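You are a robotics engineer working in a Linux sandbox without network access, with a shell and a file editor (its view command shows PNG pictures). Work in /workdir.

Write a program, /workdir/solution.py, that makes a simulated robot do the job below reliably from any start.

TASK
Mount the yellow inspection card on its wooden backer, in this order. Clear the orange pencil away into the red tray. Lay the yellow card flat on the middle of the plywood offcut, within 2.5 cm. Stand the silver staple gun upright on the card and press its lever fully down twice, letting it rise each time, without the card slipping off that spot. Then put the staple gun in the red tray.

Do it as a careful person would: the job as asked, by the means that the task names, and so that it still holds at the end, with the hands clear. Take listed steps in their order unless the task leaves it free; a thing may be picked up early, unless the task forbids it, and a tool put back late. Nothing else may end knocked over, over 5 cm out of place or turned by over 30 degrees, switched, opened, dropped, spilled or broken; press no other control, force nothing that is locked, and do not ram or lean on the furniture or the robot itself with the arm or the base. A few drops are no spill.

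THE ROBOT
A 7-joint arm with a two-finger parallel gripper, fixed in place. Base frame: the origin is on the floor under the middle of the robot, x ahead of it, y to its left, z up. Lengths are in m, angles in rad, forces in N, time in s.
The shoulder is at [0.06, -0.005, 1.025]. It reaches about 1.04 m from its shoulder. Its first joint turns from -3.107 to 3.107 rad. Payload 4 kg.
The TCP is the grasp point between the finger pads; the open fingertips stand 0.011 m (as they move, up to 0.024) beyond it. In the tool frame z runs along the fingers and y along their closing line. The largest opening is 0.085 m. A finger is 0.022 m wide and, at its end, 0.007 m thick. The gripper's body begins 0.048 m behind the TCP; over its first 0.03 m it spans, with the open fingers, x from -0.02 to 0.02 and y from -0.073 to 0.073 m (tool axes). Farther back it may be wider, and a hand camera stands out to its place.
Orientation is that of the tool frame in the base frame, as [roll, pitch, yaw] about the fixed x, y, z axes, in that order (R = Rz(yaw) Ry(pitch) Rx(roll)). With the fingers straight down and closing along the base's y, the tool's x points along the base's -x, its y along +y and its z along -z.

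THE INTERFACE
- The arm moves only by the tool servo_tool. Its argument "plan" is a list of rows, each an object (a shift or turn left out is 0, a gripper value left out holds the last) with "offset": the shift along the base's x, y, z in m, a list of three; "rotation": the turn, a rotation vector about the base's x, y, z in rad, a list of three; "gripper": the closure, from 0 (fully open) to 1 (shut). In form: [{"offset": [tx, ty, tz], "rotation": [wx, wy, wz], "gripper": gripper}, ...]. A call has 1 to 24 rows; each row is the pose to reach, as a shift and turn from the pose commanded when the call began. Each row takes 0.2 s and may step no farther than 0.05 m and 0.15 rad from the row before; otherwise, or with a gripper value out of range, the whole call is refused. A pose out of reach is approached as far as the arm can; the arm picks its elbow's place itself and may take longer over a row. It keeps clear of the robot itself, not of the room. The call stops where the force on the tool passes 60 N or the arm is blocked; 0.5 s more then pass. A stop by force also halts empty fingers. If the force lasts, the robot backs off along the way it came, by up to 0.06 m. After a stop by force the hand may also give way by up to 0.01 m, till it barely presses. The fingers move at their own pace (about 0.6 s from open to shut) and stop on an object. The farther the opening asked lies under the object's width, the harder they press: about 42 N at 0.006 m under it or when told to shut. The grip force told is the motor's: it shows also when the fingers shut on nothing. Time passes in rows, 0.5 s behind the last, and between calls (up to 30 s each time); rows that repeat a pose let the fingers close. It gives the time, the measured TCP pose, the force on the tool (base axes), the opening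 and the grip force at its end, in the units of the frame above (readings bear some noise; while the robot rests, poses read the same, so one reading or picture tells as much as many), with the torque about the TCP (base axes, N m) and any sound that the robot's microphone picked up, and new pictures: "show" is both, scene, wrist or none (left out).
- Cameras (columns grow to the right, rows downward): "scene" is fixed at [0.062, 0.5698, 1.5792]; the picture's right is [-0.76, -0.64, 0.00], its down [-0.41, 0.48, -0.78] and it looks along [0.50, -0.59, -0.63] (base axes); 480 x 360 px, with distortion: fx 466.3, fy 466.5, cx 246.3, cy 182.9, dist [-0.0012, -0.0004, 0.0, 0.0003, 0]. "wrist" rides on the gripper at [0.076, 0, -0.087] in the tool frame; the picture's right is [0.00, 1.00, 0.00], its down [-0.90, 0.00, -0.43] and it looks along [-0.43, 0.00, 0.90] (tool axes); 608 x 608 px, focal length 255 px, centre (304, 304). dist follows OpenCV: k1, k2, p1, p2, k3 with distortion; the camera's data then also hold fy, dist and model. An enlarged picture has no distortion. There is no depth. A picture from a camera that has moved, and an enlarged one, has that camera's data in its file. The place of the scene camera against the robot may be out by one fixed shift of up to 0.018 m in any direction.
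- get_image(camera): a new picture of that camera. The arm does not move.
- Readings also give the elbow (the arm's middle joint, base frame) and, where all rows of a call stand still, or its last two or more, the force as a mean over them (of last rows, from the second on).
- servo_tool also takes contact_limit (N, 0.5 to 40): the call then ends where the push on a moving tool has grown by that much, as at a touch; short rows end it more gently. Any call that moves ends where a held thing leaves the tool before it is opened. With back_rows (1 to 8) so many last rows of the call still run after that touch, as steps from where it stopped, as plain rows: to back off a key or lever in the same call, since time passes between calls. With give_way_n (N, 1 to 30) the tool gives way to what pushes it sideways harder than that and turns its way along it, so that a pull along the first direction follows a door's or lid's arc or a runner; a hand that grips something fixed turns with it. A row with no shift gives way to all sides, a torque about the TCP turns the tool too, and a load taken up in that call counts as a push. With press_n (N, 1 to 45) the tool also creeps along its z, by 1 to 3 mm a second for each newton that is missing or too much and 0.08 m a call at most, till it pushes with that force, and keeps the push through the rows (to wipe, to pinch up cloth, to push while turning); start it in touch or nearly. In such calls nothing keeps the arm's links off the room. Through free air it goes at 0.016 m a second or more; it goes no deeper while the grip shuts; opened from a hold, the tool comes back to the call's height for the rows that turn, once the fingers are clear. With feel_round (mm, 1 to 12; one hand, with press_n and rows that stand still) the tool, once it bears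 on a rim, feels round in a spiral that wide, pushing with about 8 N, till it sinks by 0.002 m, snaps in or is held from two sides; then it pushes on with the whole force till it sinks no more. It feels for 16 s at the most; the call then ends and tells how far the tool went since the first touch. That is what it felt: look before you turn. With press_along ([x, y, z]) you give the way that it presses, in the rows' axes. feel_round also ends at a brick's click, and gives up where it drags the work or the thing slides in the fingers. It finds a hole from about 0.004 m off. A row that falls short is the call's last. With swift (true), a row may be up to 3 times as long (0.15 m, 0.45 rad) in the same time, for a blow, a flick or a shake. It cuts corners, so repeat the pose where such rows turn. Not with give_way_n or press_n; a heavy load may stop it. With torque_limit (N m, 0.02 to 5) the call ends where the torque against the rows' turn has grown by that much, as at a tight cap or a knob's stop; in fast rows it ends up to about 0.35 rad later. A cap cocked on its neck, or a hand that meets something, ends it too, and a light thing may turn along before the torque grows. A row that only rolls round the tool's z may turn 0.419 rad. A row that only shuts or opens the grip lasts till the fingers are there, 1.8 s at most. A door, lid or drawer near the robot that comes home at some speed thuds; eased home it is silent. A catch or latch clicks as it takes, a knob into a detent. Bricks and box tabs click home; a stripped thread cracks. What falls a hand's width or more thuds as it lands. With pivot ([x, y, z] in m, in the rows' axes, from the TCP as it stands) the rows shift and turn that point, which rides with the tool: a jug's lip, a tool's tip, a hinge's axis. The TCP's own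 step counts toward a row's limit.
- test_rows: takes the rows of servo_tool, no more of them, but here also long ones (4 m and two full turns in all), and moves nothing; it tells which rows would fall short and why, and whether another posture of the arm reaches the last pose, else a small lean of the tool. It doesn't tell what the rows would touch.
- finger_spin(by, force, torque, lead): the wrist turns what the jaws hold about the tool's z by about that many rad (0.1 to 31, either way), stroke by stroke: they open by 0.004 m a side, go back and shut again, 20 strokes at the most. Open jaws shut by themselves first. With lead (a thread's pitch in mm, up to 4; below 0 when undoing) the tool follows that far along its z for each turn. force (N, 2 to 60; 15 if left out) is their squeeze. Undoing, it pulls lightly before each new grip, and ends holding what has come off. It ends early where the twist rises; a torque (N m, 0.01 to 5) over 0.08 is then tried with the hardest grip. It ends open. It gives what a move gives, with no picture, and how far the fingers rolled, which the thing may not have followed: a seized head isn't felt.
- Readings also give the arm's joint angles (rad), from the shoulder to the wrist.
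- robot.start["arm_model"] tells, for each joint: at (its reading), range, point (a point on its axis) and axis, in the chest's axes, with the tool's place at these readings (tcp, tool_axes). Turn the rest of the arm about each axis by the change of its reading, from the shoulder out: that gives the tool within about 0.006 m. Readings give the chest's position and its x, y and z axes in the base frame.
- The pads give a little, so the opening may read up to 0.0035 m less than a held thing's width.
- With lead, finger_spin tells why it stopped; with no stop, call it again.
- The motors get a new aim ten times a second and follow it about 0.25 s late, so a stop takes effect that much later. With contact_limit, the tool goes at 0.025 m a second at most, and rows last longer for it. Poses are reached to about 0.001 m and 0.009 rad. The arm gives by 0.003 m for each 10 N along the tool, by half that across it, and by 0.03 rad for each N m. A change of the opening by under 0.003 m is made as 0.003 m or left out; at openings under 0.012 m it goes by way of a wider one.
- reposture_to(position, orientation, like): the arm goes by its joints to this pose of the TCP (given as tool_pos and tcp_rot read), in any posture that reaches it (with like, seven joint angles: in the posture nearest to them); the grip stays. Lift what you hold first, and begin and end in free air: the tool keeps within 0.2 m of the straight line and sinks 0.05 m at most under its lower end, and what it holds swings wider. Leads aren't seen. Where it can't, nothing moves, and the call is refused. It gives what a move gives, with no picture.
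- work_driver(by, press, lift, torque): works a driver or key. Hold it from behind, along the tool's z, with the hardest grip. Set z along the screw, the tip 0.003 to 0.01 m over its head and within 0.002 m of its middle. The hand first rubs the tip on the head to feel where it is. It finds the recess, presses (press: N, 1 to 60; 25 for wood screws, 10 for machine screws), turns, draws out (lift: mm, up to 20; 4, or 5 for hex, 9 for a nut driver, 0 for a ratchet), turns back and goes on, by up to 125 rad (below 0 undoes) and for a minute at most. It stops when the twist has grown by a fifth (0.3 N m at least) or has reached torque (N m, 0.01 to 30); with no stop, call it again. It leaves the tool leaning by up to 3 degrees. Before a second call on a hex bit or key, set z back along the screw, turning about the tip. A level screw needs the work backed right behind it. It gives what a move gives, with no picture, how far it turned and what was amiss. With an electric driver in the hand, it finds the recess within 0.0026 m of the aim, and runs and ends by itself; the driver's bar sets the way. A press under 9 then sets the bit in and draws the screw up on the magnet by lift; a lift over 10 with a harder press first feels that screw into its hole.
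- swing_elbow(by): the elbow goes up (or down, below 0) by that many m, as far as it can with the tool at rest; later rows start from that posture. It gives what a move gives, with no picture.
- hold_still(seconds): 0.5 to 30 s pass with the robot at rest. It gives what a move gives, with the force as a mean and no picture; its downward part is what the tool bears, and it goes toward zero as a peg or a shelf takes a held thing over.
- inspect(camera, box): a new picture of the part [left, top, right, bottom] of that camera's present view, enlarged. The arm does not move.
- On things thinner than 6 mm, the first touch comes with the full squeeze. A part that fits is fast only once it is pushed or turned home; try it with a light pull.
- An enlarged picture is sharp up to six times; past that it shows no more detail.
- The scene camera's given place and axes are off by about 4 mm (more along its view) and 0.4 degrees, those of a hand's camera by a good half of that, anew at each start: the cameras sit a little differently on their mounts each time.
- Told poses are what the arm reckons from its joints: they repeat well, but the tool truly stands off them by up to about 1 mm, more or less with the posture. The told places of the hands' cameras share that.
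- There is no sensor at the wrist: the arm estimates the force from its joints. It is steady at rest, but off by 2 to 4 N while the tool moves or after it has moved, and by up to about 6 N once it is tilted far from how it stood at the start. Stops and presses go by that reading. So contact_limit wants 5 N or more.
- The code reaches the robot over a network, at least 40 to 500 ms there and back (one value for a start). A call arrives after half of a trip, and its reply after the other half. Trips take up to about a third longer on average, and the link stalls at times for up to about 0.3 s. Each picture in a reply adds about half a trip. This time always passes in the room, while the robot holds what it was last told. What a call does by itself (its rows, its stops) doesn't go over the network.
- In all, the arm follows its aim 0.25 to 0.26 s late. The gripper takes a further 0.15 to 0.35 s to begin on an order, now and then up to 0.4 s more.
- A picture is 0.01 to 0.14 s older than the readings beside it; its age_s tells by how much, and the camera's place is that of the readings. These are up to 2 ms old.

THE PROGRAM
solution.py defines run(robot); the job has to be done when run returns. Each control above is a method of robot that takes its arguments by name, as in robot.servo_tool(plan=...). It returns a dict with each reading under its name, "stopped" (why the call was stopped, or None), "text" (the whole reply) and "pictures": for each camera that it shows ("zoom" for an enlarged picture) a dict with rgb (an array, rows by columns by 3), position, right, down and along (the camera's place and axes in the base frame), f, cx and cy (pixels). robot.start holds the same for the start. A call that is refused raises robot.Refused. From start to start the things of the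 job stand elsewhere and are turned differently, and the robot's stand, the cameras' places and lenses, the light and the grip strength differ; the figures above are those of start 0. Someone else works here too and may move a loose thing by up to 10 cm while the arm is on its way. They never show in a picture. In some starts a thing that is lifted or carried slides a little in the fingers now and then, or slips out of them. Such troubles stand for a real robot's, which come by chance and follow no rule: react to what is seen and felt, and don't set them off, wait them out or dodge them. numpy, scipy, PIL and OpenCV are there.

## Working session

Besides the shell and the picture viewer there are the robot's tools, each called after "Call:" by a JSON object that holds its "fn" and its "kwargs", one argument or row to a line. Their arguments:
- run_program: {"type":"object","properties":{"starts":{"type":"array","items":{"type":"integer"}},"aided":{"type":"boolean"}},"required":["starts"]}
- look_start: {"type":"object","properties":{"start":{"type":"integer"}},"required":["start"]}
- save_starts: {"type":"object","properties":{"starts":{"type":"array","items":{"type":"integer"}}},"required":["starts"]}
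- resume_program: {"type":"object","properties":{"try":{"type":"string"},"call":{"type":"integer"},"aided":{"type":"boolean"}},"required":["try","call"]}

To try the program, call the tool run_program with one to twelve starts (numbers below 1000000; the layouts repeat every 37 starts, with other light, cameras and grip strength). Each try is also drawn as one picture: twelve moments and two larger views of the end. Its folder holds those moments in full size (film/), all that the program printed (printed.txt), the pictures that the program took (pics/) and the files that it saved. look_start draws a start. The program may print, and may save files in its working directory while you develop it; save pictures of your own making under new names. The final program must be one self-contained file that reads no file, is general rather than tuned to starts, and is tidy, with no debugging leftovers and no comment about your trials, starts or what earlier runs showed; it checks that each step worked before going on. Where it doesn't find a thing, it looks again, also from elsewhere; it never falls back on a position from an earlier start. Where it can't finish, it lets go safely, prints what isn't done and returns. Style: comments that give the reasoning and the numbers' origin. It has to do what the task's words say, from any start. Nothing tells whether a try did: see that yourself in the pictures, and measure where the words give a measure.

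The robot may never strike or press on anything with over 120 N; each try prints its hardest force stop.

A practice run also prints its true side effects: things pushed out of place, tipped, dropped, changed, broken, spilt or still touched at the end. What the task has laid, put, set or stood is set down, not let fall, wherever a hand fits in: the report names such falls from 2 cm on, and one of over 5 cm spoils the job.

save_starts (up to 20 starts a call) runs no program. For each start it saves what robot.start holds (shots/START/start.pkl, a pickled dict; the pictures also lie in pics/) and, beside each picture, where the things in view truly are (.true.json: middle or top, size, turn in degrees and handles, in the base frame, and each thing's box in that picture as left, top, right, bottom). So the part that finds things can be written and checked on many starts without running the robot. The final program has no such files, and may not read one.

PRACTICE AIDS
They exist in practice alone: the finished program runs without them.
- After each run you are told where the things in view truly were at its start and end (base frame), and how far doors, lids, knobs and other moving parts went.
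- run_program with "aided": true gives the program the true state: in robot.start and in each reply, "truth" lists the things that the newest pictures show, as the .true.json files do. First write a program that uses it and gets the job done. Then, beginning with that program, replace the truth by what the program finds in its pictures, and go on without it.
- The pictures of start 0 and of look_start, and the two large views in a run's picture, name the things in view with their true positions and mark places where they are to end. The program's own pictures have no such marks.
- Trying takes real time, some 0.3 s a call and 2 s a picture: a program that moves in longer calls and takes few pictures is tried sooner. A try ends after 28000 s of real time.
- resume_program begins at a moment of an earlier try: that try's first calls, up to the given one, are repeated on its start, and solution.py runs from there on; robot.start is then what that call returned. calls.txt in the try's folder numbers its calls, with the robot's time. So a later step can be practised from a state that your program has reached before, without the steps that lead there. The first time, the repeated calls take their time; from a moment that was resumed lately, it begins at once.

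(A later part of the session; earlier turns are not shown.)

```bash
cd /workdir && dev/build.sh dev && wc -l solution.py src/*.py && cat dev/build.sh && cat src/a_head.py src/b_arm.py
```

```text
  1993 solution.py
   178 src/a_head.py
   140 src/b_arm.py
   216 src/c_room.py
   498 src/d_eyes.py
   859 src/e_job.py
  3884 total
#!/bin/bash
cd /workdir
case $1 in
truth) cat src/a_head.py src/b_arm.py src/c_room.py dev/truth_eyes.py src/e_job.py dev/hooks.py > solution.py;;
dev) cat src/a_head.py src/b_arm.py src/c_room.py src/d_eyes.py src/e_job.py dev/hooks_eyes.py dev/hooks.py > solution.py;;
final) cat src/a_head.py src/b_arm.py src/c_room.py src/d_eyes.py src/e_job.py > solution.py;;
esac
python3 -m py_compile solution.py
"""Mount the yellow inspection card on its plywood backer.

The pencil goes into the tray. The card is wider than the jaws open, so it is slid
over the bench's edge, taken by its faces and laid on the plywood. The staple gun
is stood on it, fired twice and put in the tray.

Every place comes from the wrist camera (an outline of known size is fitted to the
pictures) and every height is confirmed by touch. Each step is a loop: look, act,
look again. That also covers things that were moved meanwhile or that slipped.
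Units are m, rad and N; places are in the robot's base frame.
"""
from collections import Counter, namedtuple
from contextlib import suppress

import cv2
import numpy as np
from scipy import ndimage, optimize
from scipy.spatial.transform import Rotation

UP = np.array([0.0, 0.0, 1.0])

# Measured sizes of the things: length, width, height.
PENCIL = (0.204, 0.014, 0.008)    # its 154 mm orange part, and room for the point at either end
CARD = (0.140, 0.100, 0.003)
PLYWOOD = (0.243, 0.080, 0.018)
TRAY = (0.269, 0.189, 0.060)
TRAY_FLOOR = (0.236, 0.156, 0.004)
GUN = (0.180, 0.030, 0.100)
SIZES = {"pencil": PENCIL, "card": CARD, "plywood": PLYWOOD, "tray": TRAY, "gun": GUN}

# The gun in its own axes (u towards the nose, h up from its sole).
LEVER_FRONT = (0.070, 0.110)      # (u, h) of the two ends of the raised lever's top
LEVER_REAR = (-0.089, 0.144)
GUN_BLOCKS = [                    # u from, u to, half width, h to
    (-0.090, 0.090, 0.015, 0.100),    # frame
    (-0.080, -0.020, 0.025, 0.008),   # rubber foot
    (0.020, 0.072, 0.015, 0.122),     # the sloping lever, as three steps
    (-0.030, 0.020, 0.015, 0.133),
    (-0.090, -0.030, 0.015, 0.144)]

OPEN = 0.085                      # the largest opening of the jaws


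class GiveUp(Exception):
    """The job cannot be carried on; the message says why."""


# ------------------------------------------------------------------ geometry

def heading(angle):
    return np.array([np.cos(angle), np.sin(angle), 0.0])


def about(axis, angle):
    return Rotation.from_rotvec(np.asarray(axis, float) * angle).as_matrix()


def wrapped(angle, period=2 * np.pi):
    return (angle + period / 2) % period - period / 2


def flat_distance(a, b):
    return float(np.hypot(a[0] - b[0], a[1] - b[1]))


def grid(*axes):
    """All combinations of the given coordinates, one point per row."""
    return np.stack(np.meshgrid(*axes, indexing="ij"), -1).reshape(-1, len(axes))


class Place(namedtuple("Place", "x y z yaw")):
    """Where a thing rests: the middle of its underside and the way its length points."""

    @property
    def point(self):
        return np.array(self[:3])

    def to_base(self, local):
        return np.asarray(local, float) @ about(UP, self.yaw).T + self.point

    def to_local(self, points):
        return (np.asarray(points, float) - self.point) @ about(UP, self.yaw)

    def shifted(self, along=0.0, across=0.0, up=0.0, turn=0.0):
        return Place(*self.to_base([along, across, up]), self.yaw + turn)

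    def matches(self, other):
        """Whether two sightings agree within twice the camera's error of up to 6 mm."""
        return flat_distance(self, other) < 0.012 and abs(wrapped(self.yaw - other.yaw)) < 0.15


class Pose(namedtuple("Pose", "p R")):
    """The TCP's position and the tool's axes (the columns of R)."""

    def moved(self, shift):
        return Pose(self.p + shift, self.R)

    def raised(self, height):
        return self.moved(UP * height)

    def angle_to(self, other):
        return Rotation.from_matrix(other.R @ self.R.T).magnitude()


def downward(camera_side, lean=0.0):
    """Fingers down and the camera (tool x) towards the heading camera_side.

    A positive lean tips the wrist towards the camera's side.
    """
    return about(UP, camera_side) @ about([0, 1, 0], lean) @ np.diag([1.0, -1.0, -1.0])


def sideways(direction, roll):
    """Level fingers along a heading, one above the other.

    roll is +1 or -1: the camera is then on the left or on the right.
    """
    return about(UP, direction) @ np.array([[0, 0, 1], [roll, 0, 0], [0, roll, 0]], float)


def between(a, b, step, turn):
    """Evenly spaced poses after a up to b, as arrays of positions and axes."""
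    rotation = Rotation.from_matrix(b.R @ a.R.T).as_rotvec()
    count = max(1, np.linalg.norm(b.p - a.p) / step, np.linalg.norm(rotation) / turn)
    t = np.linspace(0, 1, int(np.ceil(count)) + 1)[1:, None]
    return a.p + t * (b.p - a.p), Rotation.from_rotvec(t * rotation).as_matrix() @ a.R


def fingertip(opening):
    """How far the fingertips stand beyond the TCP.

    They swing on 57.5 mm links, from 11 mm (open) to 24 mm (shut).
    """
    return np.sqrt(0.0575 ** 2 - (opening / 2 - 0.0057) ** 2) - 0.033


def lowest_tip(R, opening):
    """From the TCP to the middle of the fingertips' lowest edge, for a tool with the axes R."""
    half = np.array([0.011, opening / 2 + 0.007])
    return R @ [*(-half * np.clip(R[2, :2] * 20, -1, 1)), fingertip(opening)]


def hand_balls(opening, fingers=True):
    """Balls (x, y, z, radius in the tool's axes) that cover the hand and the wrist.

    Fingers, knuckles and camera follow the robot's data; the rest is measured in pictures.
    """
    tip, pad = fingertip(opening), opening / 2
    balls = [(0, 0, -0.105, 0.040), (0, 0, -0.145, 0.045), (0, 0, -0.19, 0.045),
             (0, 0, -0.23, 0.045), (0, 0, -0.27, 0.045), (0, 0, -0.309, 0.047),
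             (0.086, 0, -0.102, 0.024),                     # the camera
             (-0.038, 0, -0.100, 0.021)]                    # the box opposite it
    for side in (-1, 1):
        balls.append((0.064, side * 0.028, -0.152, 0.026))  # the white module
        for x in (-0.007, 0.007):
            balls += [(x, side * (0.050 + 0.08 * opening), -0.070 - 0.2 * opening, 0.012),
                      (x, side * (0.035 + 0.33 * opening), -0.050 - 0.15 * opening, 0.011),
                      (x, side * (pad + 0.020), tip - 0.051, 0.011)]
            if fingers:
                balls += [(x, side * (pad + 0.0065), tip - 0.022, 0.007),
                          (x, side * (pad + 0.0035), tip - 0.004, 0.004)]
    return np.array(balls)


def outline(size, spacing=0.025):
    """Points round the underside of a block of this size, in its own axes."""
    xs, ys = (np.linspace(-s / 2, s / 2, int(np.ceil(s / spacing)) + 1) for s in size[:2])
    return np.vstack([grid(xs, ys[[0, -1]], [0.0]), grid(xs[[0, -1]], ys[1:-1], [0.0])])


GUN_POINTS = np.vstack([
    outline(GUN, 0.03),                               # sole
    outline(GUN, 0.03) + [0, 0, 0.07],                # top bar
    grid([-0.08, -0.02], [-0.025, 0.025], [0]),       # rubber foot
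    grid([0.09], [-0.015, 0.015], [0.1]),             # top of the nose
    grid([-0.09], [-0.015, 0.015], [0.144])])         # end of the lever


# ------------------------------------------------------------------ the arm

class Arm:
    """The robot's calls, its newest readings and its postures."""

    def __init__(self, robot):
        self.robot = robot
        self.read(robot.start)
        model = robot.start["arm_model"]
        joints = np.array(model["point"])
        self.shoulder = np.array(robot.start["chest position"]) + [*joints[0, :2], joints[1, 2]]
        self.upper_arm = np.linalg.norm(joints[3] - joints[1])
        self.forearm = np.linalg.norm(joints[5] - joints[3])
        self.hand = np.linalg.norm(np.array(model["tcp"]) - joints[5])
        # Plans stay 0.1 rad inside the joints' ranges, and 0.3 rad away from a
        # stretched elbow or wrist, where small tool moves need large joint moves.
        self.low, self.high = np.array(model["range"]).T + [[0.1], [-0.1]]
        self.low[[3, 5]] = 0.3

    def read(self, reply):
        """Keep the readings of a reply."""
        self.pose = Pose(np.array(reply["tool_pos"]),
                         Rotation.from_euler("xyz", reply["tcp_rot"]).as_matrix())
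        self.joints = np.array(reply["joint angles"])
        self.elbow = np.array(reply["elbow"])
        self.opening = reply["gripper_width"]
        self.force = np.array(reply["wrist_force"])
        self.stopped = reply["stopped"]

    def bearing(self, point):
        return np.arctan2(*(point - self.shoulder)[1::-1])

    def postures(self, p, R):
        """Joint angles, elbows and wrists for tool poses, with the elbow straight up.

        The joints turn about z, y, -z, y, -z, y, -z of the stretched arm. Their
        offsets of about a centimetre are left out: this only serves for planning.
        """
        wrist = p - self.hand * R[:, :, 2]
        x, y, z = (wrist - self.shoulder).T
        a, b = self.upper_arm, self.forearm
        bend = (x * x + y * y + z * z - a * a - b * b) / (2 * a * b)
        q = np.zeros((len(p), 7))
        q[:, 0] = np.arctan2(y, x)
        q[:, 3] = np.arccos(np.clip(bend, -1, 1)) - np.maximum(bend - 1, 0)
        q[:, 1] = (np.arctan2(np.hypot(x, y), z)
                   - np.arctan2(b * np.sin(q[:, 3]), a + b * np.cos(q[:, 3])))
        upper = Rotation.from_euler("ZY", q[:, :2]).as_matrix()
        lower = Rotation.from_euler("ZY", np.c_[q[:, 0], q[:, 1] + q[:, 3]]).as_matrix()
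        rest = lower.transpose(0, 2, 1) @ R * [-1, -1, 1]
        q[:, 4] = -np.arctan2(rest[:, 1, 2], rest[:, 0, 2])
        q[:, 5] = np.arccos(np.clip(rest[:, 2, 2], -1, 1))
        q[:, 6] = -np.arctan2(rest[:, 2, 1], -rest[:, 2, 0])
        return q, self.shoulder + a * upper[:, :, 2], wrist

    def posture(self, pose):
        return self.postures(pose.p[None], pose.R[None])[0][0]

    def reaching(self, pose):
        """The pose with its wrist leant back towards the robot as far as the reach requires."""
        axis = heading(self.bearing(pose.p) - np.pi / 2)
        stretch = abs(self.upper_arm + self.forearm * np.exp(1j * (self.low[3] + 0.1)))
        for lean in np.arange(0, 0.6, 0.02):
            R = about(axis, lean) @ pose.R
            if np.linalg.norm(pose.p - self.hand * R[:, 2] - self.shoulder) < stretch:
                break
        return Pose(pose.p, R)

    def reposture(self, pose):
        """Go to a pose by the joints, into the posture that the plans assume."""
        try:
            self.read(self.robot.reposture_to(
                position=pose.p.tolist(),
                orientation=Rotation.from_matrix(pose.R).as_euler("xyz").tolist(),
                like=self.posture(pose).tolist()))
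        except self.robot.Refused:
            return False
        return not self.stopped

    def raise_elbow(self):
        """The servo lets the elbow drift sideways; the plans have it straight up."""
        wanted = self.postures(self.pose.p[None], self.pose.R[None])[1][0]
        if np.linalg.norm(wanted - self.elbow) > 0.06:
            rise = max(wanted[2] - self.elbow[2], 0) + 0.01
            with suppress(self.robot.Refused):
                self.read(self.robot.swing_elbow(by=float(rise)))

    def servo(self, shifts, rotations=None, opening=None, **options):
        """One servo_tool call; the rows count from the present commanded pose."""
        plan = [{"offset": [float(v) for v in shift]} for shift in shifts]
        for i, row in enumerate(plan):
            if rotations is not None:
                row["rotation"] = [float(v) for v in rotations[i]]
            if opening is not None:
                row["gripper"] = float(np.clip(1 - opening / OPEN, 0, 1))
        self.read(self.robot.servo_tool(plan=plan, **options))
        return not self.stopped

    def follow(self, poses, step=0.025, **options):
        """Go through these poses in straight legs, 12 rows a call. False if stopped.

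        A row may step 0.05 m and 0.15 rad; half that shift cuts corners less.
        """
        legs = [between(a, b, step, 0.14) for a, b in zip([self.pose] + poses, poses)]
        p, R = (np.concatenate(part) for part in zip(*legs))
        for first in range(0, len(p), 12):
            start, rows = self.pose, slice(first, first + 12)
            if not self.servo(p[rows] - start.p,
                              Rotation.from_matrix(R[rows] @ start.R.T).as_rotvec(), **options):
                return False
            aim = Pose(p[rows][-1], R[rows][-1])
            if np.linalg.norm(self.pose.p - aim.p) > 0.008 or self.pose.angle_to(aim) > 0.05:
                # The servo chose an elbow that ran a joint into its end.
                if "contact_limit" in options or not self.reposture(aim):
                    return False
            elif step > 0.02:
                self.raise_elbow()
        return True

    def feel(self, goal, step=0.002, springy=False):
        """Creep towards a pose. True if something was touched on the way.

        6 N is just above the force reading's error, and 2 mm a row keeps the push
        that builds up during the arm's 0.25 s lag under about 10 N more. A stop is
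        only believed when it comes twice at one place, unless the thing is springy.
        """
        for again in range(6):
            start = self.pose.p
            self.follow([goal], min(step, 0.002) if again else step, contact_limit=6)
            if not self.stopped:
                return False
            if springy or again and np.linalg.norm(self.pose.p - start) < 0.002:
                break
        return True

    def grip(self, opening):
        """Set the opening and wait a second, till the fingers have got there."""
        self.servo(np.zeros((5, 3)), opening=opening)
```

```bash
cd /workdir && cat src/e_job.py
```

```text
# ------------------------------------------------------------------ the job

Option = namedtuple("Option", "cost gap poses extra", defaults=[None])

# A thing in the hand: where it was taken, with which pose and opening, and its
# points in the tool's axes.
Held = namedtuple("Held", "name place grip opening load")

# A grip on the card: its Place turned to head away from the held side, half its size
# that way, how far the fingertips reach in, the tool's pose and the card's points in it.
Pinch = namedtuple("Pinch", "facing half depth grip load")

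# Something to do: the part of the job that it serves, the things that it hangs on,
# the action, and how often it may be tried.
Step = namedtuple("Step", "part things action tries")

PARTS = ["putting the pencil in the tray", "laying the card on the plywood",
         "standing the staple gun on the card", "pressing its lever twice",
         "putting the staple gun in the tray"]


class Setback(Exception):
    """One attempt went wrong; the step looks again and starts over."""


class NoRoom(Setback):
    """No safe plan was found; nothing has moved."""


# What the jaws may read when shut on each thing: 14, 3 and 33 to 42 mm, with room to spare.
GRIP_WIDTHS = {"pencil": (0.006, 0.02), "card": (0.0015, 0.006), "gun": (0.02, 0.05)}


def ranked(options, what, least_gap=LEAST_GAP):
    """The usable options, the cheapest first."""
    usable = [option for option in options if option.gap > least_gap]
    if not usable:
        raise NoRoom(f"no room to {what}")
    return sorted(usable, key=lambda option: option.cost)


def carried(pose, old, new):
    """The tool pose that has a thing at new, if this pose holds it at old."""
    return Pose(new.to_base(old.to_local(pose.p)), about(UP, new.yaw - old.yaw) @ pose.R)


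def taken_along(place, old, new):
    """Where a thing is, seen from above, that went with the tool from pose old to pose new."""
    turn = Rotation.from_matrix(new.R @ old.R.T).as_rotvec()[2]
    x, y, _ = new.p + about(UP, turn) @ (place.point - old.p)
    return Place(x, y, place.z, place.yaw + turn)


def in_hand(pose, points):
    return (points - pose.p) @ pose.R


def with_load(opening, load):
    return np.vstack([hand_balls(opening), np.c_[load, np.zeros(len(load))]])


class Job:
    """The steps of the job. A plan_... method lists ways to do a step and moves nothing."""

    def __init__(self, robot):
        self.arm = Arm(robot)
        self.room = Room()
        self.planner = Planner(self.arm, self.room)
        self.eyes = Eyes(robot, self.room, self.arm.shoulder)
        self.things = self.room.things    # all but the one in the hand
        self.held = None
        self.located = None, set()        # the last close look: the arm's pose and what it showed
        self.cramped = 0                  # how often in a row no plan had room
        self.presses = 0
        self.part = 0                     # which of the PARTS is being worked on

    # -------------------------------------------------------------- moving and looking

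    def go(self, poses, step=0.025):
        if not self.arm.follow(poses, step):
            self.planner.bumps.append(self.arm.pose)
            raise Setback("the arm was stopped")

    def creep(self, poses, step=0.005):
        """Go where nothing should be in the way, but stop at the first touch."""
        for pose in poses:
            if self.arm.feel(pose, step):
                self.planner.bumps.append(self.arm.pose)
                raise Setback("the hand met something")

    def reach(self, options, skip=()):
        """Go to the first pose of the best option that a free route leads to."""
        arm = self.arm
        load = self.held.load if self.held else None
        blocked = []
        for option in options:
            goal = option.poses[0]
            if np.linalg.norm(goal.p - arm.pose.p) < 0.001 and arm.pose.angle_to(goal) < 0.01:
                return option
            posture = arm.posture(goal)
            if len(blocked) < 5 and all(np.abs(posture - q).max() > 0.4 for q in blocked):
                poses = self.planner.route(goal, arm.opening, load, skip)
                if poses:
                    leg = 4 if self.held else len(poses)    # the hold is checked every 8 cm
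                    for first in range(0, len(poses), leg):
                        self.go(poses[first:first + leg])
                        self.check_hold()
                    return option
                blocked.append(posture)
        raise NoRoom("no free way")

    def travel(self, goal, skip=()):
        self.reach([Option(0, 0, [goal])], skip)

    def open_jaws(self):
        """Open jaws hide the least of the picture."""
        if not self.held and self.arm.opening < OPEN - 0.003:
            self.arm.grip(OPEN)

    def look(self, *names):
        """Those of these things that are seen from here."""
        self.open_jaws()
        return self.eyes.look(*names, held=self.load_points() if self.held else None)

    def hover_over(self, name, plan):
        """Go to the first pose of an option of plan(place), and see that the thing is there."""
        for _ in range(4):
            before = self.things[name]
            self.reach(plan(before))
            if not self.look(name):
                self.locate(name)
            elif before.matches(self.things[name]):
                return self.reach(plan(self.things[name]))
        raise Setback(f"the {name} does not stay put")

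    def viewpoints(self, target, rays):
        """Free poses that put the camera at one of target + rays, the earlier the better.

        The fingers point about at the target, which then shows well above them.
        """
        balls, gauge = hand_balls(OPEN), self.room.gauge()
        outward = self.arm.bearing(target)
        options = []
        for rank, ray in enumerate(rays):
            tip = np.cross(UP, ray)
            aim = about(tip / (np.linalg.norm(tip) + 1e-9), np.arctan2(np.linalg.norm(tip), ray[2]))
            for side in np.arange(12) * np.pi / 6:
                R = aim @ about(UP, outward + side) @ downward(0, -0.1)
                pose = Pose(target + ray - R @ CAMERA, R)
                cost, gap = self.planner.rate([pose], balls, gauge)
                cost += 2 * self.planner.effort(pose) + 0.08 * rank
                options.append(Option(cost, gap, [pose]))
        return ranked(options, "look", self.planner.COMFORT / 2)    # a look is not worth a risk

    def locate(self, name, *others):
        """Look at a thing from close above, and search for it if it is not there.

        The other things are measured too, as far as that picture shows them.
        """
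        for _ in range(3):
            if self.located[0] is self.arm.pose and name in self.located[1]:
                return
            before = self.things[name]
            # From here it fills a third of the picture's width, and the fingers clear it.
            distance = {"tray": 0.40, "gun": 0.36}.get(name, 0.30)
            inward = -heading(self.arm.bearing(before.point))
            rays = [scale * distance * (np.cos(slant) * UP + np.sin(slant) * inward)
                    for slant in (0.0, 0.3, 0.6) for scale in (1, 0.85, 1.2)]
            self.reach(self.viewpoints(before.point, rays))
            found = self.look(name, *others)
            if name not in found:
                self.survey()
            elif flat_distance(before, self.things[name]) < 0.05:
                self.located = self.arm.pose, found
                return
        raise GiveUp(f"the {name} cannot be found")

    def look_round(self, name):
        """Pictures from new sides show more of the air round a thing to be empty."""
        target = self.things[name].point + 0.1 * UP
        for azimuth in self.planner.random.uniform(0, 2 * np.pi) + np.arange(5) * 0.4 * np.pi:
            rays = [distance * (np.cos(slant) * UP + np.sin(slant) * heading(azimuth))
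                    for slant in (0.6, 0.35) for distance in (0.35, 0.42, 0.28)]
            with suppress(NoRoom):
                self.reach(self.viewpoints(target, rays))
                self.look()

    def survey(self):
        """Search the whole bench for all the things and for whatever else stands on it.

        The first pictures are taken as high and as near the robot as the hand starts,
        which is safe before anything is known.
        """
        arm, room = self.arm, self.room
        self.open_jaws()
        for azimuths, lean in (((-0.6, 0.0, 0.6), -0.5), ((-0.9, -0.3, 0.3, 0.9), -0.65)):
            views = []
            for azimuth in sorted(azimuths, reverse=bool(arm.pose.p[1] > 0)):
                pose = Pose(arm.shoulder + 0.37 * heading(azimuth) + 0.25 * UP,
                            downward(azimuth, lean))
                if room.edge is None:
                    arm.reposture(pose)
                else:
                    self.travel(pose)
                views.append(self.eyes.snap())
            missing = self.eyes.search(views)
            if not missing:
                break
        if room.edge is None or len(self.things) < len(SIZES):
            raise GiveUp(f"the {' and the '.join(missing)} cannot be found")
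        # Pictures from the front and from high above show how far the other things reach.
        # The camera's places count from the bench's front edge, free end and top.
        inward = -np.sign(room.end)
        target = room.edge.to_base([-0.25, room.end + 0.43 * inward, 0.05])
        for out, along, height in ((0.03, 0.36, 0.36), (0.0, 0.47, 0.48), (-0.08, 0.32, 0.48),
                                   (-0.34, 0.28, 0.48)):
            cameras = room.edge.to_base([[out, room.end + (along - nearer) * inward, height - lower]
                                         for nearer, lower in grid([0, 0.04, 0.08], [0, 0.04])])
            with suppress(NoRoom):
                self.reach(self.viewpoints(target, cameras - target))
                self.look()

    # -------------------------------------------------------------- holding things

    def take(self, name, points):
        """Shut the jaws on a thing that has these points."""
        arm = self.arm
        arm.grip(0.0)
        if not GRIP_WIDTHS[name][0] < arm.opening < GRIP_WIDTHS[name][1]:
            raise Setback(f"the jaws shut to {arm.opening * 1000:.0f} mm, which is not the {name}")
        place = self.things.pop(name)
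        load = in_hand(arm.pose, place.to_base(points))
        self.held = Held(name, place, arm.pose, arm.opening, load)

    def load_points(self):
        return self.arm.pose.p + self.held.load @ self.arm.pose.R.T

    def holding(self):
        return self.held is not None and self.arm.opening > GRIP_WIDTHS[self.held.name][0]

    def check_hold(self):
        """Whatever was taken has to be in the fingers still, the gun by its frame.

        The jaws read over 33 mm on the gun's frame, and about 32 mm on its lever.
        """
        held = self.held
        if held and not self.holding():
            raise Setback(f"the {held.name} slipped out of the fingers")
        if held and held.name == "gun" and self.arm.opening < min(held.opening - 0.0005, 0.0328):
            raise Setback("the gun slid down in the fingers")

    def let_go(self, opening):
        """Open the jaws; what they held is now expected under them."""
        if self.held:
            name, place, grip = self.held[:3]
            place = taken_along(place, grip, self.arm.pose)
            self.things[name] = place._replace(z=self.eyes.level_under(name, place.point))
            self.held = None
        self.arm.grip(opening)

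    def carry(self, plan, target):
        """Take the load to the first pose of an option of plan(), and look at the target again."""
        for _ in range(3):
            before = self.things[target]
            self.check_hold()
            self.reach(plan())
            self.look(target)
            if before.matches(self.things[target]):
                break
        return self.reach(plan())

    def put_back(self):
        """Return what is held to where it was taken, or else set it down right here."""
        arm, held = self.arm, self.held
        sag = 0.05 if held.name == "gun" else 0.0    # it hangs this much lower by its lever
        self.held = held._replace(opening=arm.opening, load=held.load - sag * UP @ arm.pose.R)
        with suppress(Setback):
            self.go([arm.pose.raised(sag)], 0.01)
            self.travel(held.grip.raised(sag + 0.025), ("tray's inside",))
        arm.servo([[0, 0, 0]])
        if self.holding():
            lowest = self.load_points()[:, 2].min() + sag
            arm.feel(arm.pose.raised(self.room.top - lowest - 0.01), 0.003)

    def back_off(self):
        """After a setback: set down what is held, let go, and draw the fingers clear."""
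        arm = self.arm
        arm.servo([[0, 0, 0]])
        if self.holding():
            self.put_back()
        self.let_go(min(OPEN, arm.opening + 0.03))
        if self.room.edge is not None and arm.pose.p[2] < self.room.top + 0.19:
            here, back = arm.pose, arm.pose.moved(-0.05 * arm.pose.R[:, 2])
            balls = hand_balls(arm.opening)
            gauge = self.room.gauge(("bench", "card", "tray's inside"))
            ways = [[here, back, back.raised(0.05)], [here, here.raised(0.1)], [here, back]]
            rating, way = min(((self.planner.rate(way, balls, gauge), way) for way in ways),
                              key=lambda rated: rated[0].cost)
            if rating.gap > min(LEAST_GAP, self.planner.rate([here], balls, gauge).gap - 0.004):
                arm.follow(way, 0.015)

    def plan_set_down(self, level, load, rise):
        """Poses above and at a spot. A load that must tilt to get there touches sooner."""
        down = self.arm.reaching(level)
        sooner = (load @ level.R[2]).min() - (load @ down.R[2]).min()
        return [self.arm.reaching(down.raised(sooner + rise)), down.raised(sooner)], sooner

    def set_down(self, pose):
        """Lower what is held till it is felt to rest.

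        It may have slid down in the fingers, or turn in them when one end touches.
        """
        self.creep([pose.raised(0.02)])
        if not self.arm.feel(pose.raised(-0.03)):
            raise Setback("nothing was felt underneath")
        self.check_hold()

    # -------------------------------------------------------------- the pencil

    def in_tray(self, name):
        """Whether the thing rests on the tray's floor, both ends inside its rim."""
        place, half = self.things[name], SIZES[name][0] / 2
        ends = place.to_base([[-half, 0, 0], [half, 0, 0]])
        return self.room.over("tray", ends) and place.z < self.room.top + 0.01

    def plan_pencil_grip(self, pencil):
        """Across the pencil, near its middle. The hand leans if the tray is far away."""
        gauge = self.room.gauge(("pencil", "plywood", "card", "bench"))
        options = []
< truncated lines 330-559 >
...would have to flip over on the way
                continue
            steep = about(axis, max(np.radians(48), tilt + 0.15)) @ level.R
            height = 0.002 + ((contact - tip) @ steep.T)[:, 2].max()
            span = np.sqrt(4 * pinch.half ** 2 - height ** 2)
            side = flat.to_base([pinch.half - span, 0, height])
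            lowered = Pose(side - steep @ contact, steep)
            out = lowered.moved(-0.035 * heading(flat.yaw))
            poses = [touch.raised(0.025), touch, lowered, out, out.raised(0.05)]
            cost, gap = self.planner.rate(poses, *hand)
            arrival = self.planner.rate(poses[:2], *loaded)
            skew = abs(wrapped(turn + (pinch.half < CARD[0] / 2) * np.pi / 2, np.pi))
            cost += 0.5 * arrival.cost + 1.5 * skew + 2 * tilt + 0.3 * joint_travel.max()
            options.append(Option(cost, min(gap, arrival.gap + LEAST_GAP), poses, flat))
        return ranked(options, "lay the card")

    def plan_card_carry(self, card):
        """The grips at the edge, rated also by how well they let the card be laid."""
        options = []
        for option in self.plan_card_grip(card)[:8]:
            with suppress(NoRoom):
                lay = self.plan_card_lay(option.extra)[0]
                options.append(option._replace(cost=option.cost + lay.cost))
        return ranked(options, "carry the card")

    def card_at_edge(self):
        """Whether the card stands out far enough, at a spot where the hand gets at it."""
        card = self.things["card"]
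        if abs(self.room.inside_edge(card.point) - self.EDGE_MARGIN) > 0.006:
            return False
        spot = self.plan_card_spot(card)
        return flat_distance(card, spot) < 0.025 and abs(card.yaw - spot.yaw) < 0.1

    def slide_card_to_edge(self):
        self.drag_card(self.plan_card_spot)

    def centre_card(self):
        def middle(card):
            return self.things["plywood"].shifted(up=PLYWOOD[2])._replace(yaw=card.yaw)
        self.drag_card(middle)

    def move_card(self):
        """Take the card by its faces where it stands out, and lay it on the plywood."""
        arm = self.arm
        _, _, poses, pinch = self.reach(self.plan_card_carry(self.things["card"]))
        arm.grip(0.03)
        self.go(poses[1:3])
        self.creep([pinch.grip], 0.004)
        self.go([pinch.grip])
        self.take("card", outline(CARD) + 0.002 * UP)
        self.go([pinch.grip.raised(0.03)], 0.01)
        _, _, poses, flat = self.reach(self.plan_card_lay(pinch))
        self.go([poses[1]], 0.006)
        card = self.held.place
        self.let_go(0.03)
        self.things["card"] = flat.shifted(turn=card.yaw - pinch.facing.yaw)
        self.go([poses[2]], 0.004)
        self.go([poses[3]], 0.005)
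        self.go([poses[4]])

    # -------------------------------------------------------------- the staple gun

    GUN_SETBACK = 0.018   # the gun stands this far back, which brings its nose onto the card

    # The hand's lean towards the nose, and the camera's side: 0 is the nose's. The lever
    # rises towards the tail, so a hand that leans that way must keep its camera off it.
    GUN_GRIPS = np.vstack([grid([0.0, 0.1, 0.25, 0.4, 0.55], [0, np.pi]),
                           grid([-0.12, -0.25, -0.35], [0])])

    @staticmethod
    def gun_grip(gun, lean, side):
        """On the frame's top bar, astride the lever, with the palm 5 mm or more above it."""
        R = about(heading(gun.yaw + np.pi / 2), lean) @ downward(gun.yaw + side)
        return Pose(gun.to_base([0.01, 0, 0.075 + 0.032 * max(-lean, 0)]) - 0.013 * R[:, 2], R)

    def gun_entries(self, gun, lean, side):
        """Ways in to a grip: from above, or from the nose, to which the lever slopes down."""
        grip, nose = self.gun_grip(gun, lean, side), heading(gun.yaw)
        return [[grip.raised(0.095), grip],
                [grip.moved(0.045 * nose + 0.085 * UP), grip],
                [grip.moved(0.10 * nose + 0.07 * UP), grip.moved(0.03 * nose + 0.005 * UP), grip]]

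    def plan_gun_entry(self, gun, lean, side):
        """The best way in to a grip. The reach may tilt the hand by 0.2 rad at the most."""
        gauge = self.room.gauge(("gun", "bench", "card", "plywood", "tray's inside"))
        options = []
        for i, poses in enumerate(self.gun_entries(gun, lean, side)):
            poses = [self.arm.reaching(pose) for pose in poses]
            cost, gap = self.planner.rate(poses, hand_balls(0.07), gauge)
            tilt = poses[-1].angle_to(self.gun_grip(gun, lean, side))
            options.append(Option(cost + 0.1 * i + 10 * tilt, gap if tilt < 0.21 else -1, poses))
        return min(options, key=lambda option: option.cost)

    def spots_on_card(self):
        """Along the plywood, either way round, so that the whole sole is backed."""
        card, plywood = self.things["card"], self.things["plywood"]
        for turn in (0, np.pi):
            middle = Place(card.x, card.y, plywood.z + PLYWOOD[2] + CARD[2], plywood.yaw + turn)
            yield 0.0, middle.shifted(-self.GUN_SETBACK)

    def spots_in_tray(self):
        """Upright along the tray, beside the pencil."""
        tray = self.things["tray"]
        pencil = self.things["pencil"].to_base(outline(PENCIL, 0.02))
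        spots = grid([0, -0.012, 0.012], np.linspace(-0.04, 0.04, 9), [0, np.pi])
        for along, across, turn in spots:
            spot = tray.shifted(along, across, TRAY_FLOOR[2], turn)
            gap = np.abs(spot.to_local(pencil)[:, 1]).min() - 0.025    # from the 50 mm wide foot
            yield 100 * max(0.018 - gap, 0) + 12 * abs(along) + 4 * abs(across), spot

    def spots_aside(self):
        """Free places on the bench, more than a card's width behind its edge."""
        room = self.room
        gauge = room.gauge(("gun", "bench"))
        steps = np.arange(0, 0.3, 0.025)
        for back, along, turn in grid(0.2 + steps, 0.07 + steps, [0, np.pi]):
            spot = room.edge.shifted(-back, room.end - np.sign(room.end) * along, turn=turn)
            gap = gauge(spot.to_base(GUN_POINTS) + 0.005 * UP).min()
            yield 200 * max(0.02 - gap, 0) + 10 * max(0.08 - gap, 0), spot

    def plan_gun_drop(self, lean, side, spots, rise):
        """With this grip: down from rise above each of the best spots(), and out again."""
        gauge = self.room.gauge(("gun", "bench", "card", "plywood", "pencil", "tray's inside"))
        options = []
        for cost, spot in sorted(spots(), key=lambda item: item[0])[:24]:
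            leave = self.plan_gun_entry(spot, lean, side)
            level = self.gun_grip(spot, lean, side)
            load = in_hand(level, spot.to_base(GUN_POINTS))
            poses, _ = self.plan_set_down(level, load, rise)
            lower = self.planner.rate(poses, with_load(0.035, load), gauge)
            options.append(Option(cost + leave.cost + lower.cost, min(leave.gap, lower.gap),
                                  poses + leave.poses[-2::-1], spot))
        return options

    def plan_gun_grip(self, gun, spots, rise):
        """The grip that suits both where the gun stands and where it has to go."""
        options = []
        for lean, side in self.GUN_GRIPS:
            take = self.plan_gun_entry(gun, lean, side)
            for drop in self.plan_gun_drop(lean, side, spots, rise):
                turn = np.abs(self.arm.posture(take.poses[-1]) - self.arm.posture(drop.poses[1]))[6]
                cost = take.cost + drop.cost + 0.25 * turn + self.planner.effort(take.poses[0])
                cost += 0.5 * abs(lean - 0.2) + 1.5 * max(-lean, 0)
                options.append(Option(cost, min(take.gap, drop.gap), take.poses, (lean, side)))
        return ranked(options, "move the staple gun")

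    def move_gun(self, target, spots, rise):
        """Take the gun to one of spots(), which depend on the place of the thing target."""
        option = self.hover_over("gun", lambda gun: self.plan_gun_grip(gun, spots, rise))
        self.arm.follow(option.poses[:1], opening=0.07)
        self.creep(option.poses[1:])
        self.take("gun", GUN_POINTS)
        self.go([self.arm.reaching(self.held.grip.raised(0.02))], 0.006)

        def drops():
            options = [drop._replace(cost=drop.cost + 5 * self.planner.effort(drop.poses[0]))
                       for drop in self.plan_gun_drop(*option.extra, spots, rise)]
            return ranked(options, "set the gun down")
        poses = self.carry(drops, target).poses
        self.set_down(poses[1])
        self.let_go(0.07)
        self.go(poses[2:], 0.015)

    def stand_gun_on_card(self):
        self.move_gun("card", self.spots_on_card, 0.025)

    def stand_gun_aside(self):
        self.move_gun("card", self.spots_aside, 0.025)

    def put_gun_away(self):
        self.move_gun("tray", self.spots_in_tray, TRAY[2] + 0.015)

    def gun_on_card(self):
        """Whether the gun stands on the card's middle, so that the plywood backs the push."""
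        gun, card, plywood = (self.things[name] for name in ("gun", "card", "plywood"))
        along, across, _ = gun.to_local(card.point)
        return (abs(along - self.GUN_SETBACK) < 0.014 and abs(across) < 0.015
                and abs(wrapped(gun.yaw - plywood.yaw, np.pi)) < 0.2)

    def plan_press(self, gun):
        """Shut fingertips on the lever, 35 mm behind the gun's middle.

        Farther back the push would fall behind the card and lift the nose.
        """
        gauge = self.room.gauge(("gun",))
        top = np.interp(-0.035 - 0.011, *np.transpose([LEVER_REAR, LEVER_FRONT]))
        options = []
        for side in (0, np.pi):
            touch = Pose(gun.to_base([-0.035, 0, top + fingertip(0)]), downward(gun.yaw + side))
            poses = [touch.raised(0.04), touch, touch.raised(-0.035)]
            cost, gap = self.planner.rate(poses, hand_balls(0), gauge)
            options.append(Option(cost + self.planner.effort(touch) + 0.1 * side, gap, poses))
        return ranked(options, "press the lever")

    def press_lever(self):
        """Push the lever to its stop and let it up again."""
        arm = self.arm
        hover, touch, _ = self.hover_over("gun", self.plan_press).poses
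        gun = self.things["gun"]
        arm.follow([hover], opening=0.0)
        self.go([touch.raised(0.012)])
        if not arm.feel(touch.raised(-0.012), springy=True):
            raise Setback("the lever is not up where it was seen")
        first = arm.pose.p[2]
        # The fingers follow the lever's arc, 4 mm backwards over its 33 mm stroke.
        # The arm gives way under the load, so it takes more than 33 mm of rows.
        stroke = -UP - 0.07 * heading(gun.yaw)
        arm.servo([0.005 * i * stroke for i in range(1, 7)])
        # It fires at about 30 N. It is at its stop once more push brings no more way.
        for _ in range(12):
            height, push = arm.pose.p[2], arm.force[2]
            arm.servo([0.002 * stroke, 0.004 * stroke])
            at_stop = height - arm.pose.p[2] < 0.0007 and arm.force[2] > push + 2
            if at_stop or arm.stopped or arm.force[2] > 48:
                break
        depth = first - arm.pose.p[2]
        arm.servo([0.003 * i * -stroke for i in range(1, 21)])    # eased up, lest it snap back
        self.go([hover])
        if not at_stop or depth < 0.028:
            raise Setback("the lever did not reach its stop")
        self.presses += 1

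    # -------------------------------------------------------------- the order of it

    def next_step(self):
        """The first thing left to do, by all that was seen so far; None at the end."""
        if not self.in_tray("pencil"):
            return Step(0, ("tray", "pencil"), self.move_pencil, 6)
        # The task allows 25 mm and the camera errs by up to 6 mm. A card is laid to
        # within 10 mm, which leaves it 9 mm to shift under the gun.
        gun_there = self.room.over("plywood", self.things["gun"].point)
        if self.card_offset() > (0.019 if gun_there or self.presses else 0.010):
            # If the card twice finds no room, the gun is all that may be moved to make some.
            if gun_there or self.cramped % 3 == 2:
                return Step(1, ("card", "gun"), self.stand_gun_aside, 3)
            if self.card_on_plywood():
                return Step(1, ("plywood", "card"), self.centre_card, 8)
            if not self.card_at_edge():
                return Step(1, ("card",), self.slide_card_to_edge, 12)
            return Step(1, ("plywood", "card"), self.move_card, 6)
        if self.presses < 2:
            if not self.gun_on_card():
                return Step(2, ("card", "gun"), self.stand_gun_on_card, 6)
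            return Step(3, ("gun",), self.press_lever, 8)
        if not self.in_tray("gun"):
            return Step(4, ("tray", "gun"), self.put_gun_away, 6)
        return None

    def review(self, names):
        """Look at each of these things, and at what it lies on or what lies on it."""
        partners = {"tray": ["pencil"], "card": ["plywood"], "plywood": ["card"], "gun": ["card"]}
        for name in names:
            near = [other for other in partners.get(name, [])
                    if flat_distance(self.things[name], self.things[other]) < 0.1]
            self.locate(name, *near)

    def run(self):
        """Look, act if the step is still due, look at what came of it; and so on.

        An undisturbed job takes about ten rounds; the limits only end a hopeless one.
        """
        tries, unchecked = Counter(), ()
        for _ in range(60):
            try:
                if len(self.things) < len(SIZES):
                    self.survey()
                if self.cramped and unchecked:
                    self.look_round(unchecked[0])
                self.review(unchecked)
                step, unchecked = self.next_step(), ()
                self.review(step.things if step else ("tray", "gun", "card"))
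                if step != self.next_step():
                    continue
                if step is None:
                    return
                self.part, unchecked = step.part, step.things[-1:]
                tries[step] += 1
                if tries[step] > step.tries:
                    break
                step.action()
                self.cramped = 0
            except (Setback, self.arm.robot.Refused) as setback:
                print(f"Setback: {setback}. Looking again.")
                self.back_off()
                self.cramped += isinstance(setback, NoRoom)
                tries["setbacks"] += 1
                if tries["setbacks"] > 12:
                    break
        raise GiveUp("too many tries went wrong")


def run(robot):
    """Do the job, or else let go safely and tell what is left."""
    job = Job(robot)
    try:
        job.run()
    except (GiveUp, robot.Refused) as reason:
        job.back_off()
        print(f"Stopped, as {reason}. Not done: {'; '.join(PARTS[job.part:])}.")
    else:
        print("Done.")
```

```bash
cd /workdir && sed -n 325,562p src/e_job.py
```

```text
    def plan_pencil_grip(self, pencil):
        """Across the pencil, near its middle. The hand leans if the tray is far away."""
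        gauge = self.room.gauge(("pencil", "plywood", "card", "bench"))
        options = []
        for lean, turn in grid([0, 0.3, 0.55], [0, np.pi]):
            for way in (1, -1) if lean else (1,):
                R = about(heading(pencil.yaw + np.pi / 2), way * lean) @ downward(pencil.yaw + turn)
                grip = Pose(pencil.point - lowest_tip(R, 0.045), R)
                poses = [self.arm.reaching(grip.raised(0.11)), grip]
                cost, gap = self.planner.rate(poses, hand_balls(0.045), gauge)
                with suppress(NoRoom):
                    cost += self.plan_pencil_drop(grip, pencil)[0].cost
                    options.append(Option(cost + self.planner.effort(poses[0]) + lean, gap, poses))
        return ranked(options, "move the pencil")

    def plan_pencil_drop(self, grip, pencil):
        """Along one long wall of the tray, which leaves the middle to the gun."""
        tray = self.things["tray"]
        gauge = self.room.gauge(("pencil", "bench", "tray's inside"))
        load = in_hand(grip, pencil.to_base(outline(PENCIL)))
        options = []
        # The tray's floor leaves the pencil 16 mm at either end, the hand 38 mm to either side.
        spots = grid([0, -0.008, 0.008], [-0.038, 0.038, -0.03, 0.03], [0, np.pi])
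        for along, across, turn in spots:
            spot = tray.shifted(along, across, TRAY_FLOOR[2], turn)
            poses, sooner = self.plan_set_down(carried(grip, pencil, spot), load, TRAY[2] + 0.025)
            cost, gap = self.planner.rate(poses, with_load(0.022, load), gauge)
            nearer = flat_distance(tray, self.arm.shoulder) - flat_distance(spot, self.arm.shoulder)
            cost += self.planner.effort(poses[1]) + 10 * (0.04 - abs(across)) + 50 * sooner
            cost += 12 * nearer    # the side nearer the robot is kept for the gun
            options.append(Option(cost, gap, poses))
        return ranked(options, "put the pencil in the tray")

    def move_pencil(self):
        """Pick the pencil up and lay it in the tray."""
        arm = self.arm
        hover, grip = self.hover_over("pencil", self.plan_pencil_grip).poses
        # The fingertips find what the pencil lies on, then leave room for the
        # 2.5 mm that they stretch while shutting.
        arm.follow([hover], opening=0.045)
        self.creep([grip.raised(0.025)])
        if not arm.feel(grip.raised(-0.025)):
            raise Setback("nothing was felt under the pencil")
        ground = arm.pose.p + lowest_tip(grip.R, 0.045)
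        self.things["pencil"] = self.things["pencil"]._replace(z=ground[2] + 0.001)
        arm.servo([0.0035 * UP])
        self.take("pencil", outline(PENCIL))
        self.eyes.felt("pencil", ground)
        pencil, grip = self.held.place, self.held.grip
        self.go([grip.raised(0.025)], 0.01)
        hover, down = self.carry(lambda: self.plan_pencil_drop(grip, pencil), "tray").poses
        self.set_down(down)
        arm.servo([0.001 * UP])
        self.let_go(0.022)
        self.go([hover])

    # -------------------------------------------------------------- the card

    EDGE_MARGIN = 0.017     # the card's middle stays this far behind the edge, so it can't tip
    LEAST_SUPPORT = 0.012   # half a finger's width; the fingertips press this far from any border
    PRESS_POINTS = grid([0, -0.03, 0.03, -0.058, 0.058], [0, -0.015, 0.015, -0.038, 0.038],
                        [CARD[2]])

    def card_offset(self):
        return flat_distance(self.things["card"], self.things["plywood"])

    def backing(self, points):
        return self.room.inside("plywood", points)

    def card_on_plywood(self):
        """Whether enough of the card lies or leans on the plywood to be drawn over it."""
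        points = self.things["card"].to_base(self.PRESS_POINTS)
        return self.backing(points).max() > self.LEAST_SUPPORT

    def plan_card_grip(self, card):
        """Level fingers round the middle of a side that stands out over the bench's edge.

        The arm only reaches there with the hand at a slant to the edge.
        """
        room = self.room
        gauge = room.gauge(("card", "bench"))
        border = card.to_base(outline(CARD))
        options = []
        for quarter in range(4):
            facing, half = card.shifted(turn=quarter * np.pi / 2), CARD[quarter % 2] / 2
            middle = facing.to_base([-half, 0, CARD[2] / 2])
            for slant in np.radians([0, 15, 30, 38, 45, 52, 58, -15, -30, -38, -45, -52, -58]):
                direction = room.edge.yaw + np.pi + slant
                skew = abs(wrapped(direction - facing.yaw))
                if skew > np.radians(60):
                    continue
                # The 22 mm wide tips stop 5 mm short of the bench, and the card stays
                # out of the knuckles, which are 48 mm back and 25 mm to either side.
                free = -room.inside_edge(middle) - 0.005 - 0.011 * abs(np.sin(slant))
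                depth = min(free / np.cos(slant), 0.025, 0.048 - 0.025 * np.tan(skew))
                if depth < 0.01:
                    continue
                ahead = heading(direction)
                for roll in (-1, 1):
                    # 2 mm high: better to lift the card than to bend it over the edge.
                    grip = Pose(middle + (depth - fingertip(0)) * ahead + 0.002 * UP,
                                sideways(direction, roll))
                    before = grip.moved(-0.035 * ahead + 0.035 * heading(room.edge.yaw))
                    poses = [before.raised(0.05), before, grip.moved(-0.035 * ahead), grip]
                    cost, gap = self.planner.rate(poses, hand_balls(0.03, fingers=False), gauge)
                    cost += 40 * max(0.022 - depth, 0) + 0.3 * skew
                    pinch = Pinch(facing, half, depth, grip, in_hand(grip, border))
                    # The drawers' outline has nothing to spare, so 2 mm must stay free.
                    options.append(Option(cost, gap + LEAST_GAP - 0.002, poses, pinch))
        return ranked(options, "take the card")

    def plan_card_spot(self, card):
        """Where on the edge the card can be slid to and best be taken from.

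        A card that lies askew may have to be turned square to the edge on the way.
        """
        room = self.room
        gauge = room.gauge(("card", "bench"))
        out = (room.inside_edge(card.point) - self.EDGE_MARGIN) * heading(room.edge.yaw)
        askew = wrapped(room.edge.yaw - card.yaw, np.pi / 2)
        options = []
        for shift, turn in grid([0, -0.02, 0.02, -0.05, 0.05, -0.09, 0.09, -0.14, 0.14],
                                [0, askew] if abs(askew) > 0.1 else [0]):
            slide = out + shift * heading(room.edge.yaw + np.pi / 2)
            spot = Place(*(card.point + slide)[:2], room.top, card.yaw + turn)
            swept = spot.to_base(outline(CARD)) - np.linspace(0, 0.8, 6)[:, None, None] * slide
            try:
                cost = self.plan_card_grip(spot)[0].cost + self.plan_drag(card, spot)[0].cost
            except NoRoom:
                continue
            tight = np.maximum(0.012 - gauge(swept + 0.004 * UP), 0)
            cost += 4 * abs(shift) + abs(turn) + 60 * tight.max() + 600 * tight.mean()
            options.append(Option(cost, 0, [], spot))
        return ranked(options, "slide the card to the edge")[0].extra

    def plan_drag(self, card, goal):
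        """Shut fingertips on the card, on a part that stays supported, and the way to go.

        If no part is supported all the way, a part of the way will do for now.
        """
        gauge = self.room.gauge(("card", "plywood", "bench"))
        support = self.backing if goal.z > self.room.top + PLYWOOD[2] / 2 else self.room.inside_edge
        card = card._replace(z=goal.z)
        drags = []
        for local, point in zip(self.PRESS_POINTS, card.to_base(self.PRESS_POINTS)):
            for share in (1, 0.7, 0.4):
                stage = Place(*np.add(card, share * np.subtract(goal, card)))
                least = support(np.array([point, stage.to_base(local)])).min()
                if least > self.LEAST_SUPPORT:
                    cost = 3 * (flat_distance(point, card) + 1 - share) + 20 * max(0.025 - least, 0)
                    drags.append((cost, point, stage))
                    break
        options = []
        for drag_cost, point, stage in sorted(drags, key=lambda drag: drag[0])[:15]:
            # Far out, the hand only reaches down if its wrist leans back towards the robot.
            outward = self.arm.bearing(point)
            for side, lean in grid(np.arange(4) * np.pi / 2, [0, 0.3, 0.55]):
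                R = about(heading(outward - np.pi / 2), lean) @ downward(outward + side)
                press = Pose(point - lowest_tip(R, 0), R)
                end = carried(press, card, stage)
                poses = [press.raised(0.09), press, end, end.raised(0.09)]
                cost, gap = self.planner.rate(poses, hand_balls(0), gauge)
                arrival = self.planner.rate(poses[:1], hand_balls(OPEN), gauge)
                cost += drag_cost + 0.5 * arrival.cost + self.planner.effort(press) + lean
                options.append(Option(cost, min(gap, arrival.gap), poses))
        return ranked(options, "slide the card")

    def drag_card(self, goal_for):
        """Slide the card to goal_for(card). The fingers leave it straight up, come what may."""
        arm, self.presses = self.arm, 0
        hover, press, end, above = self.hover_over(
            "card", lambda card: self.plan_drag(card, goal_for(card))).poses
        arm.follow([hover], opening=0.0)
        self.creep([press.raised(0.025)])
        try:
            self.touch_card(press)
            self.slide(press, end)
        finally:
            arm.servo([0.004 * i * UP for i in range(1, 6)])
        self.go([above])

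    def touch_card(self, press):
        """Bring the fingertips down on the card, which is expected at the pose press."""
        arm, card = self.arm, self.things["card"]
        # A card that leans on the plywood lies up to 18 mm higher than a flat one.
        if not arm.feel(press.raised(-0.015)) or arm.pose.p[2] > press.p[2] + 0.02:
            raise Setback("the fingers did not come down on the card")
        tip = arm.pose.p + lowest_tip(arm.pose.R, 0)
        # Had the card been moved at the last moment, the slide could push it off the bench.
        if not self.card_on_plywood():
            self.eyes.look("card", held=tip[None])
            if not card.matches(self.things["card"]):
                raise Setback("the card was moved")
        self.eyes.felt("card", tip - CARD[2] * UP)

    def slide(self, press, end):
        """Press on the card and take it along, 5 mm or 0.04 rad a row, then rest for two rows."""
        arm = self.arm
        # The rubber tips grip better than wood does, so 6 N on the card is enough.
        press_down = dict(press_n=6, press_along=[0, 0, -1])
        arm.servo(np.zeros((3, 3)), **press_down)
        shift = (end.p - arm.pose.p) * [1, 1, 0]
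        turn = Rotation.from_matrix(end.R @ press.R.T).as_rotvec()
        count = int(np.clip(max(np.linalg.norm(shift) / 0.005, abs(turn[2]) / 0.04), 1, 21))
        shares = np.minimum(np.arange(1, count + 3) / count, 1)[:, None]
        arm.servo(shares * shift, shares * turn, **press_down)
        self.things["card"] = taken_along(self.things["card"], press, arm.pose)

    def plan_card_lay(self, pinch):
        """Rest the card's far side on the plywood, lower its near side, slip out from under it.

        The knuckles keep the hand from coming down level, so the card is hinged on its
        far side. Once the jaws are open its near side rides on the lower pad, which at
        48 degrees is steep enough to slide out from under it rather than drag it along.
        """
        plywood = self.things["plywood"]
        jaws, low = 0.03, -np.sign(pinch.grip.R[2, 1])
        # Card and fingers may come down to the wood; the rest of the hand may not.
        hand = hand_balls(jaws, fingers=False), self.room.gauge(("card", "plywood"))
        loaded = with_load(jaws, pinch.load), self.room.gauge(("card", "plywood", "bench"))
        contact = np.array([0, low * jaws / 2, fingertip(jaws) - pinch.depth])
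        tip = grid([-0.011, 0.011], [low * (jaws / 2 + 0.007)], [fingertip(jaws)])
        options = []
        for turn, tilt in np.radians(grid(np.arange(0, 360, 7.5), [22, 28, 35, 43, 52])):
            # The middle of the hinge stays 20 mm inside the plywood, or the card would roll.
            across = pinch.half * np.sin(turn)
            shift = np.sign(across) * np.clip(abs(across) - 0.02, 0, abs(across) / 2)
            flat = plywood.shifted(0, -shift, PLYWOOD[2], turn)
            level = carried(pinch.grip.raised(-0.002), pinch.facing, flat)
            hinge, axis = flat.to_base([pinch.half, 0, 0]), heading(flat.yaw + np.pi / 2)
            R = about(axis, tilt)
            touch = Pose(hinge + 0.001 * UP + R @ (level.p - hinge), R @ level.R)
            joint_travel = np.abs(self.arm.posture(touch) - self.arm.posture(pinch.grip))
            if joint_travel[4] > 1.6:    # the wrist would have to flip over on the way
                continue
            steep = about(axis, max(np.radians(48), tilt + 0.15)) @ level.R
            height = 0.002 + ((contact - tip) @ steep.T)[:, 2].max()
```

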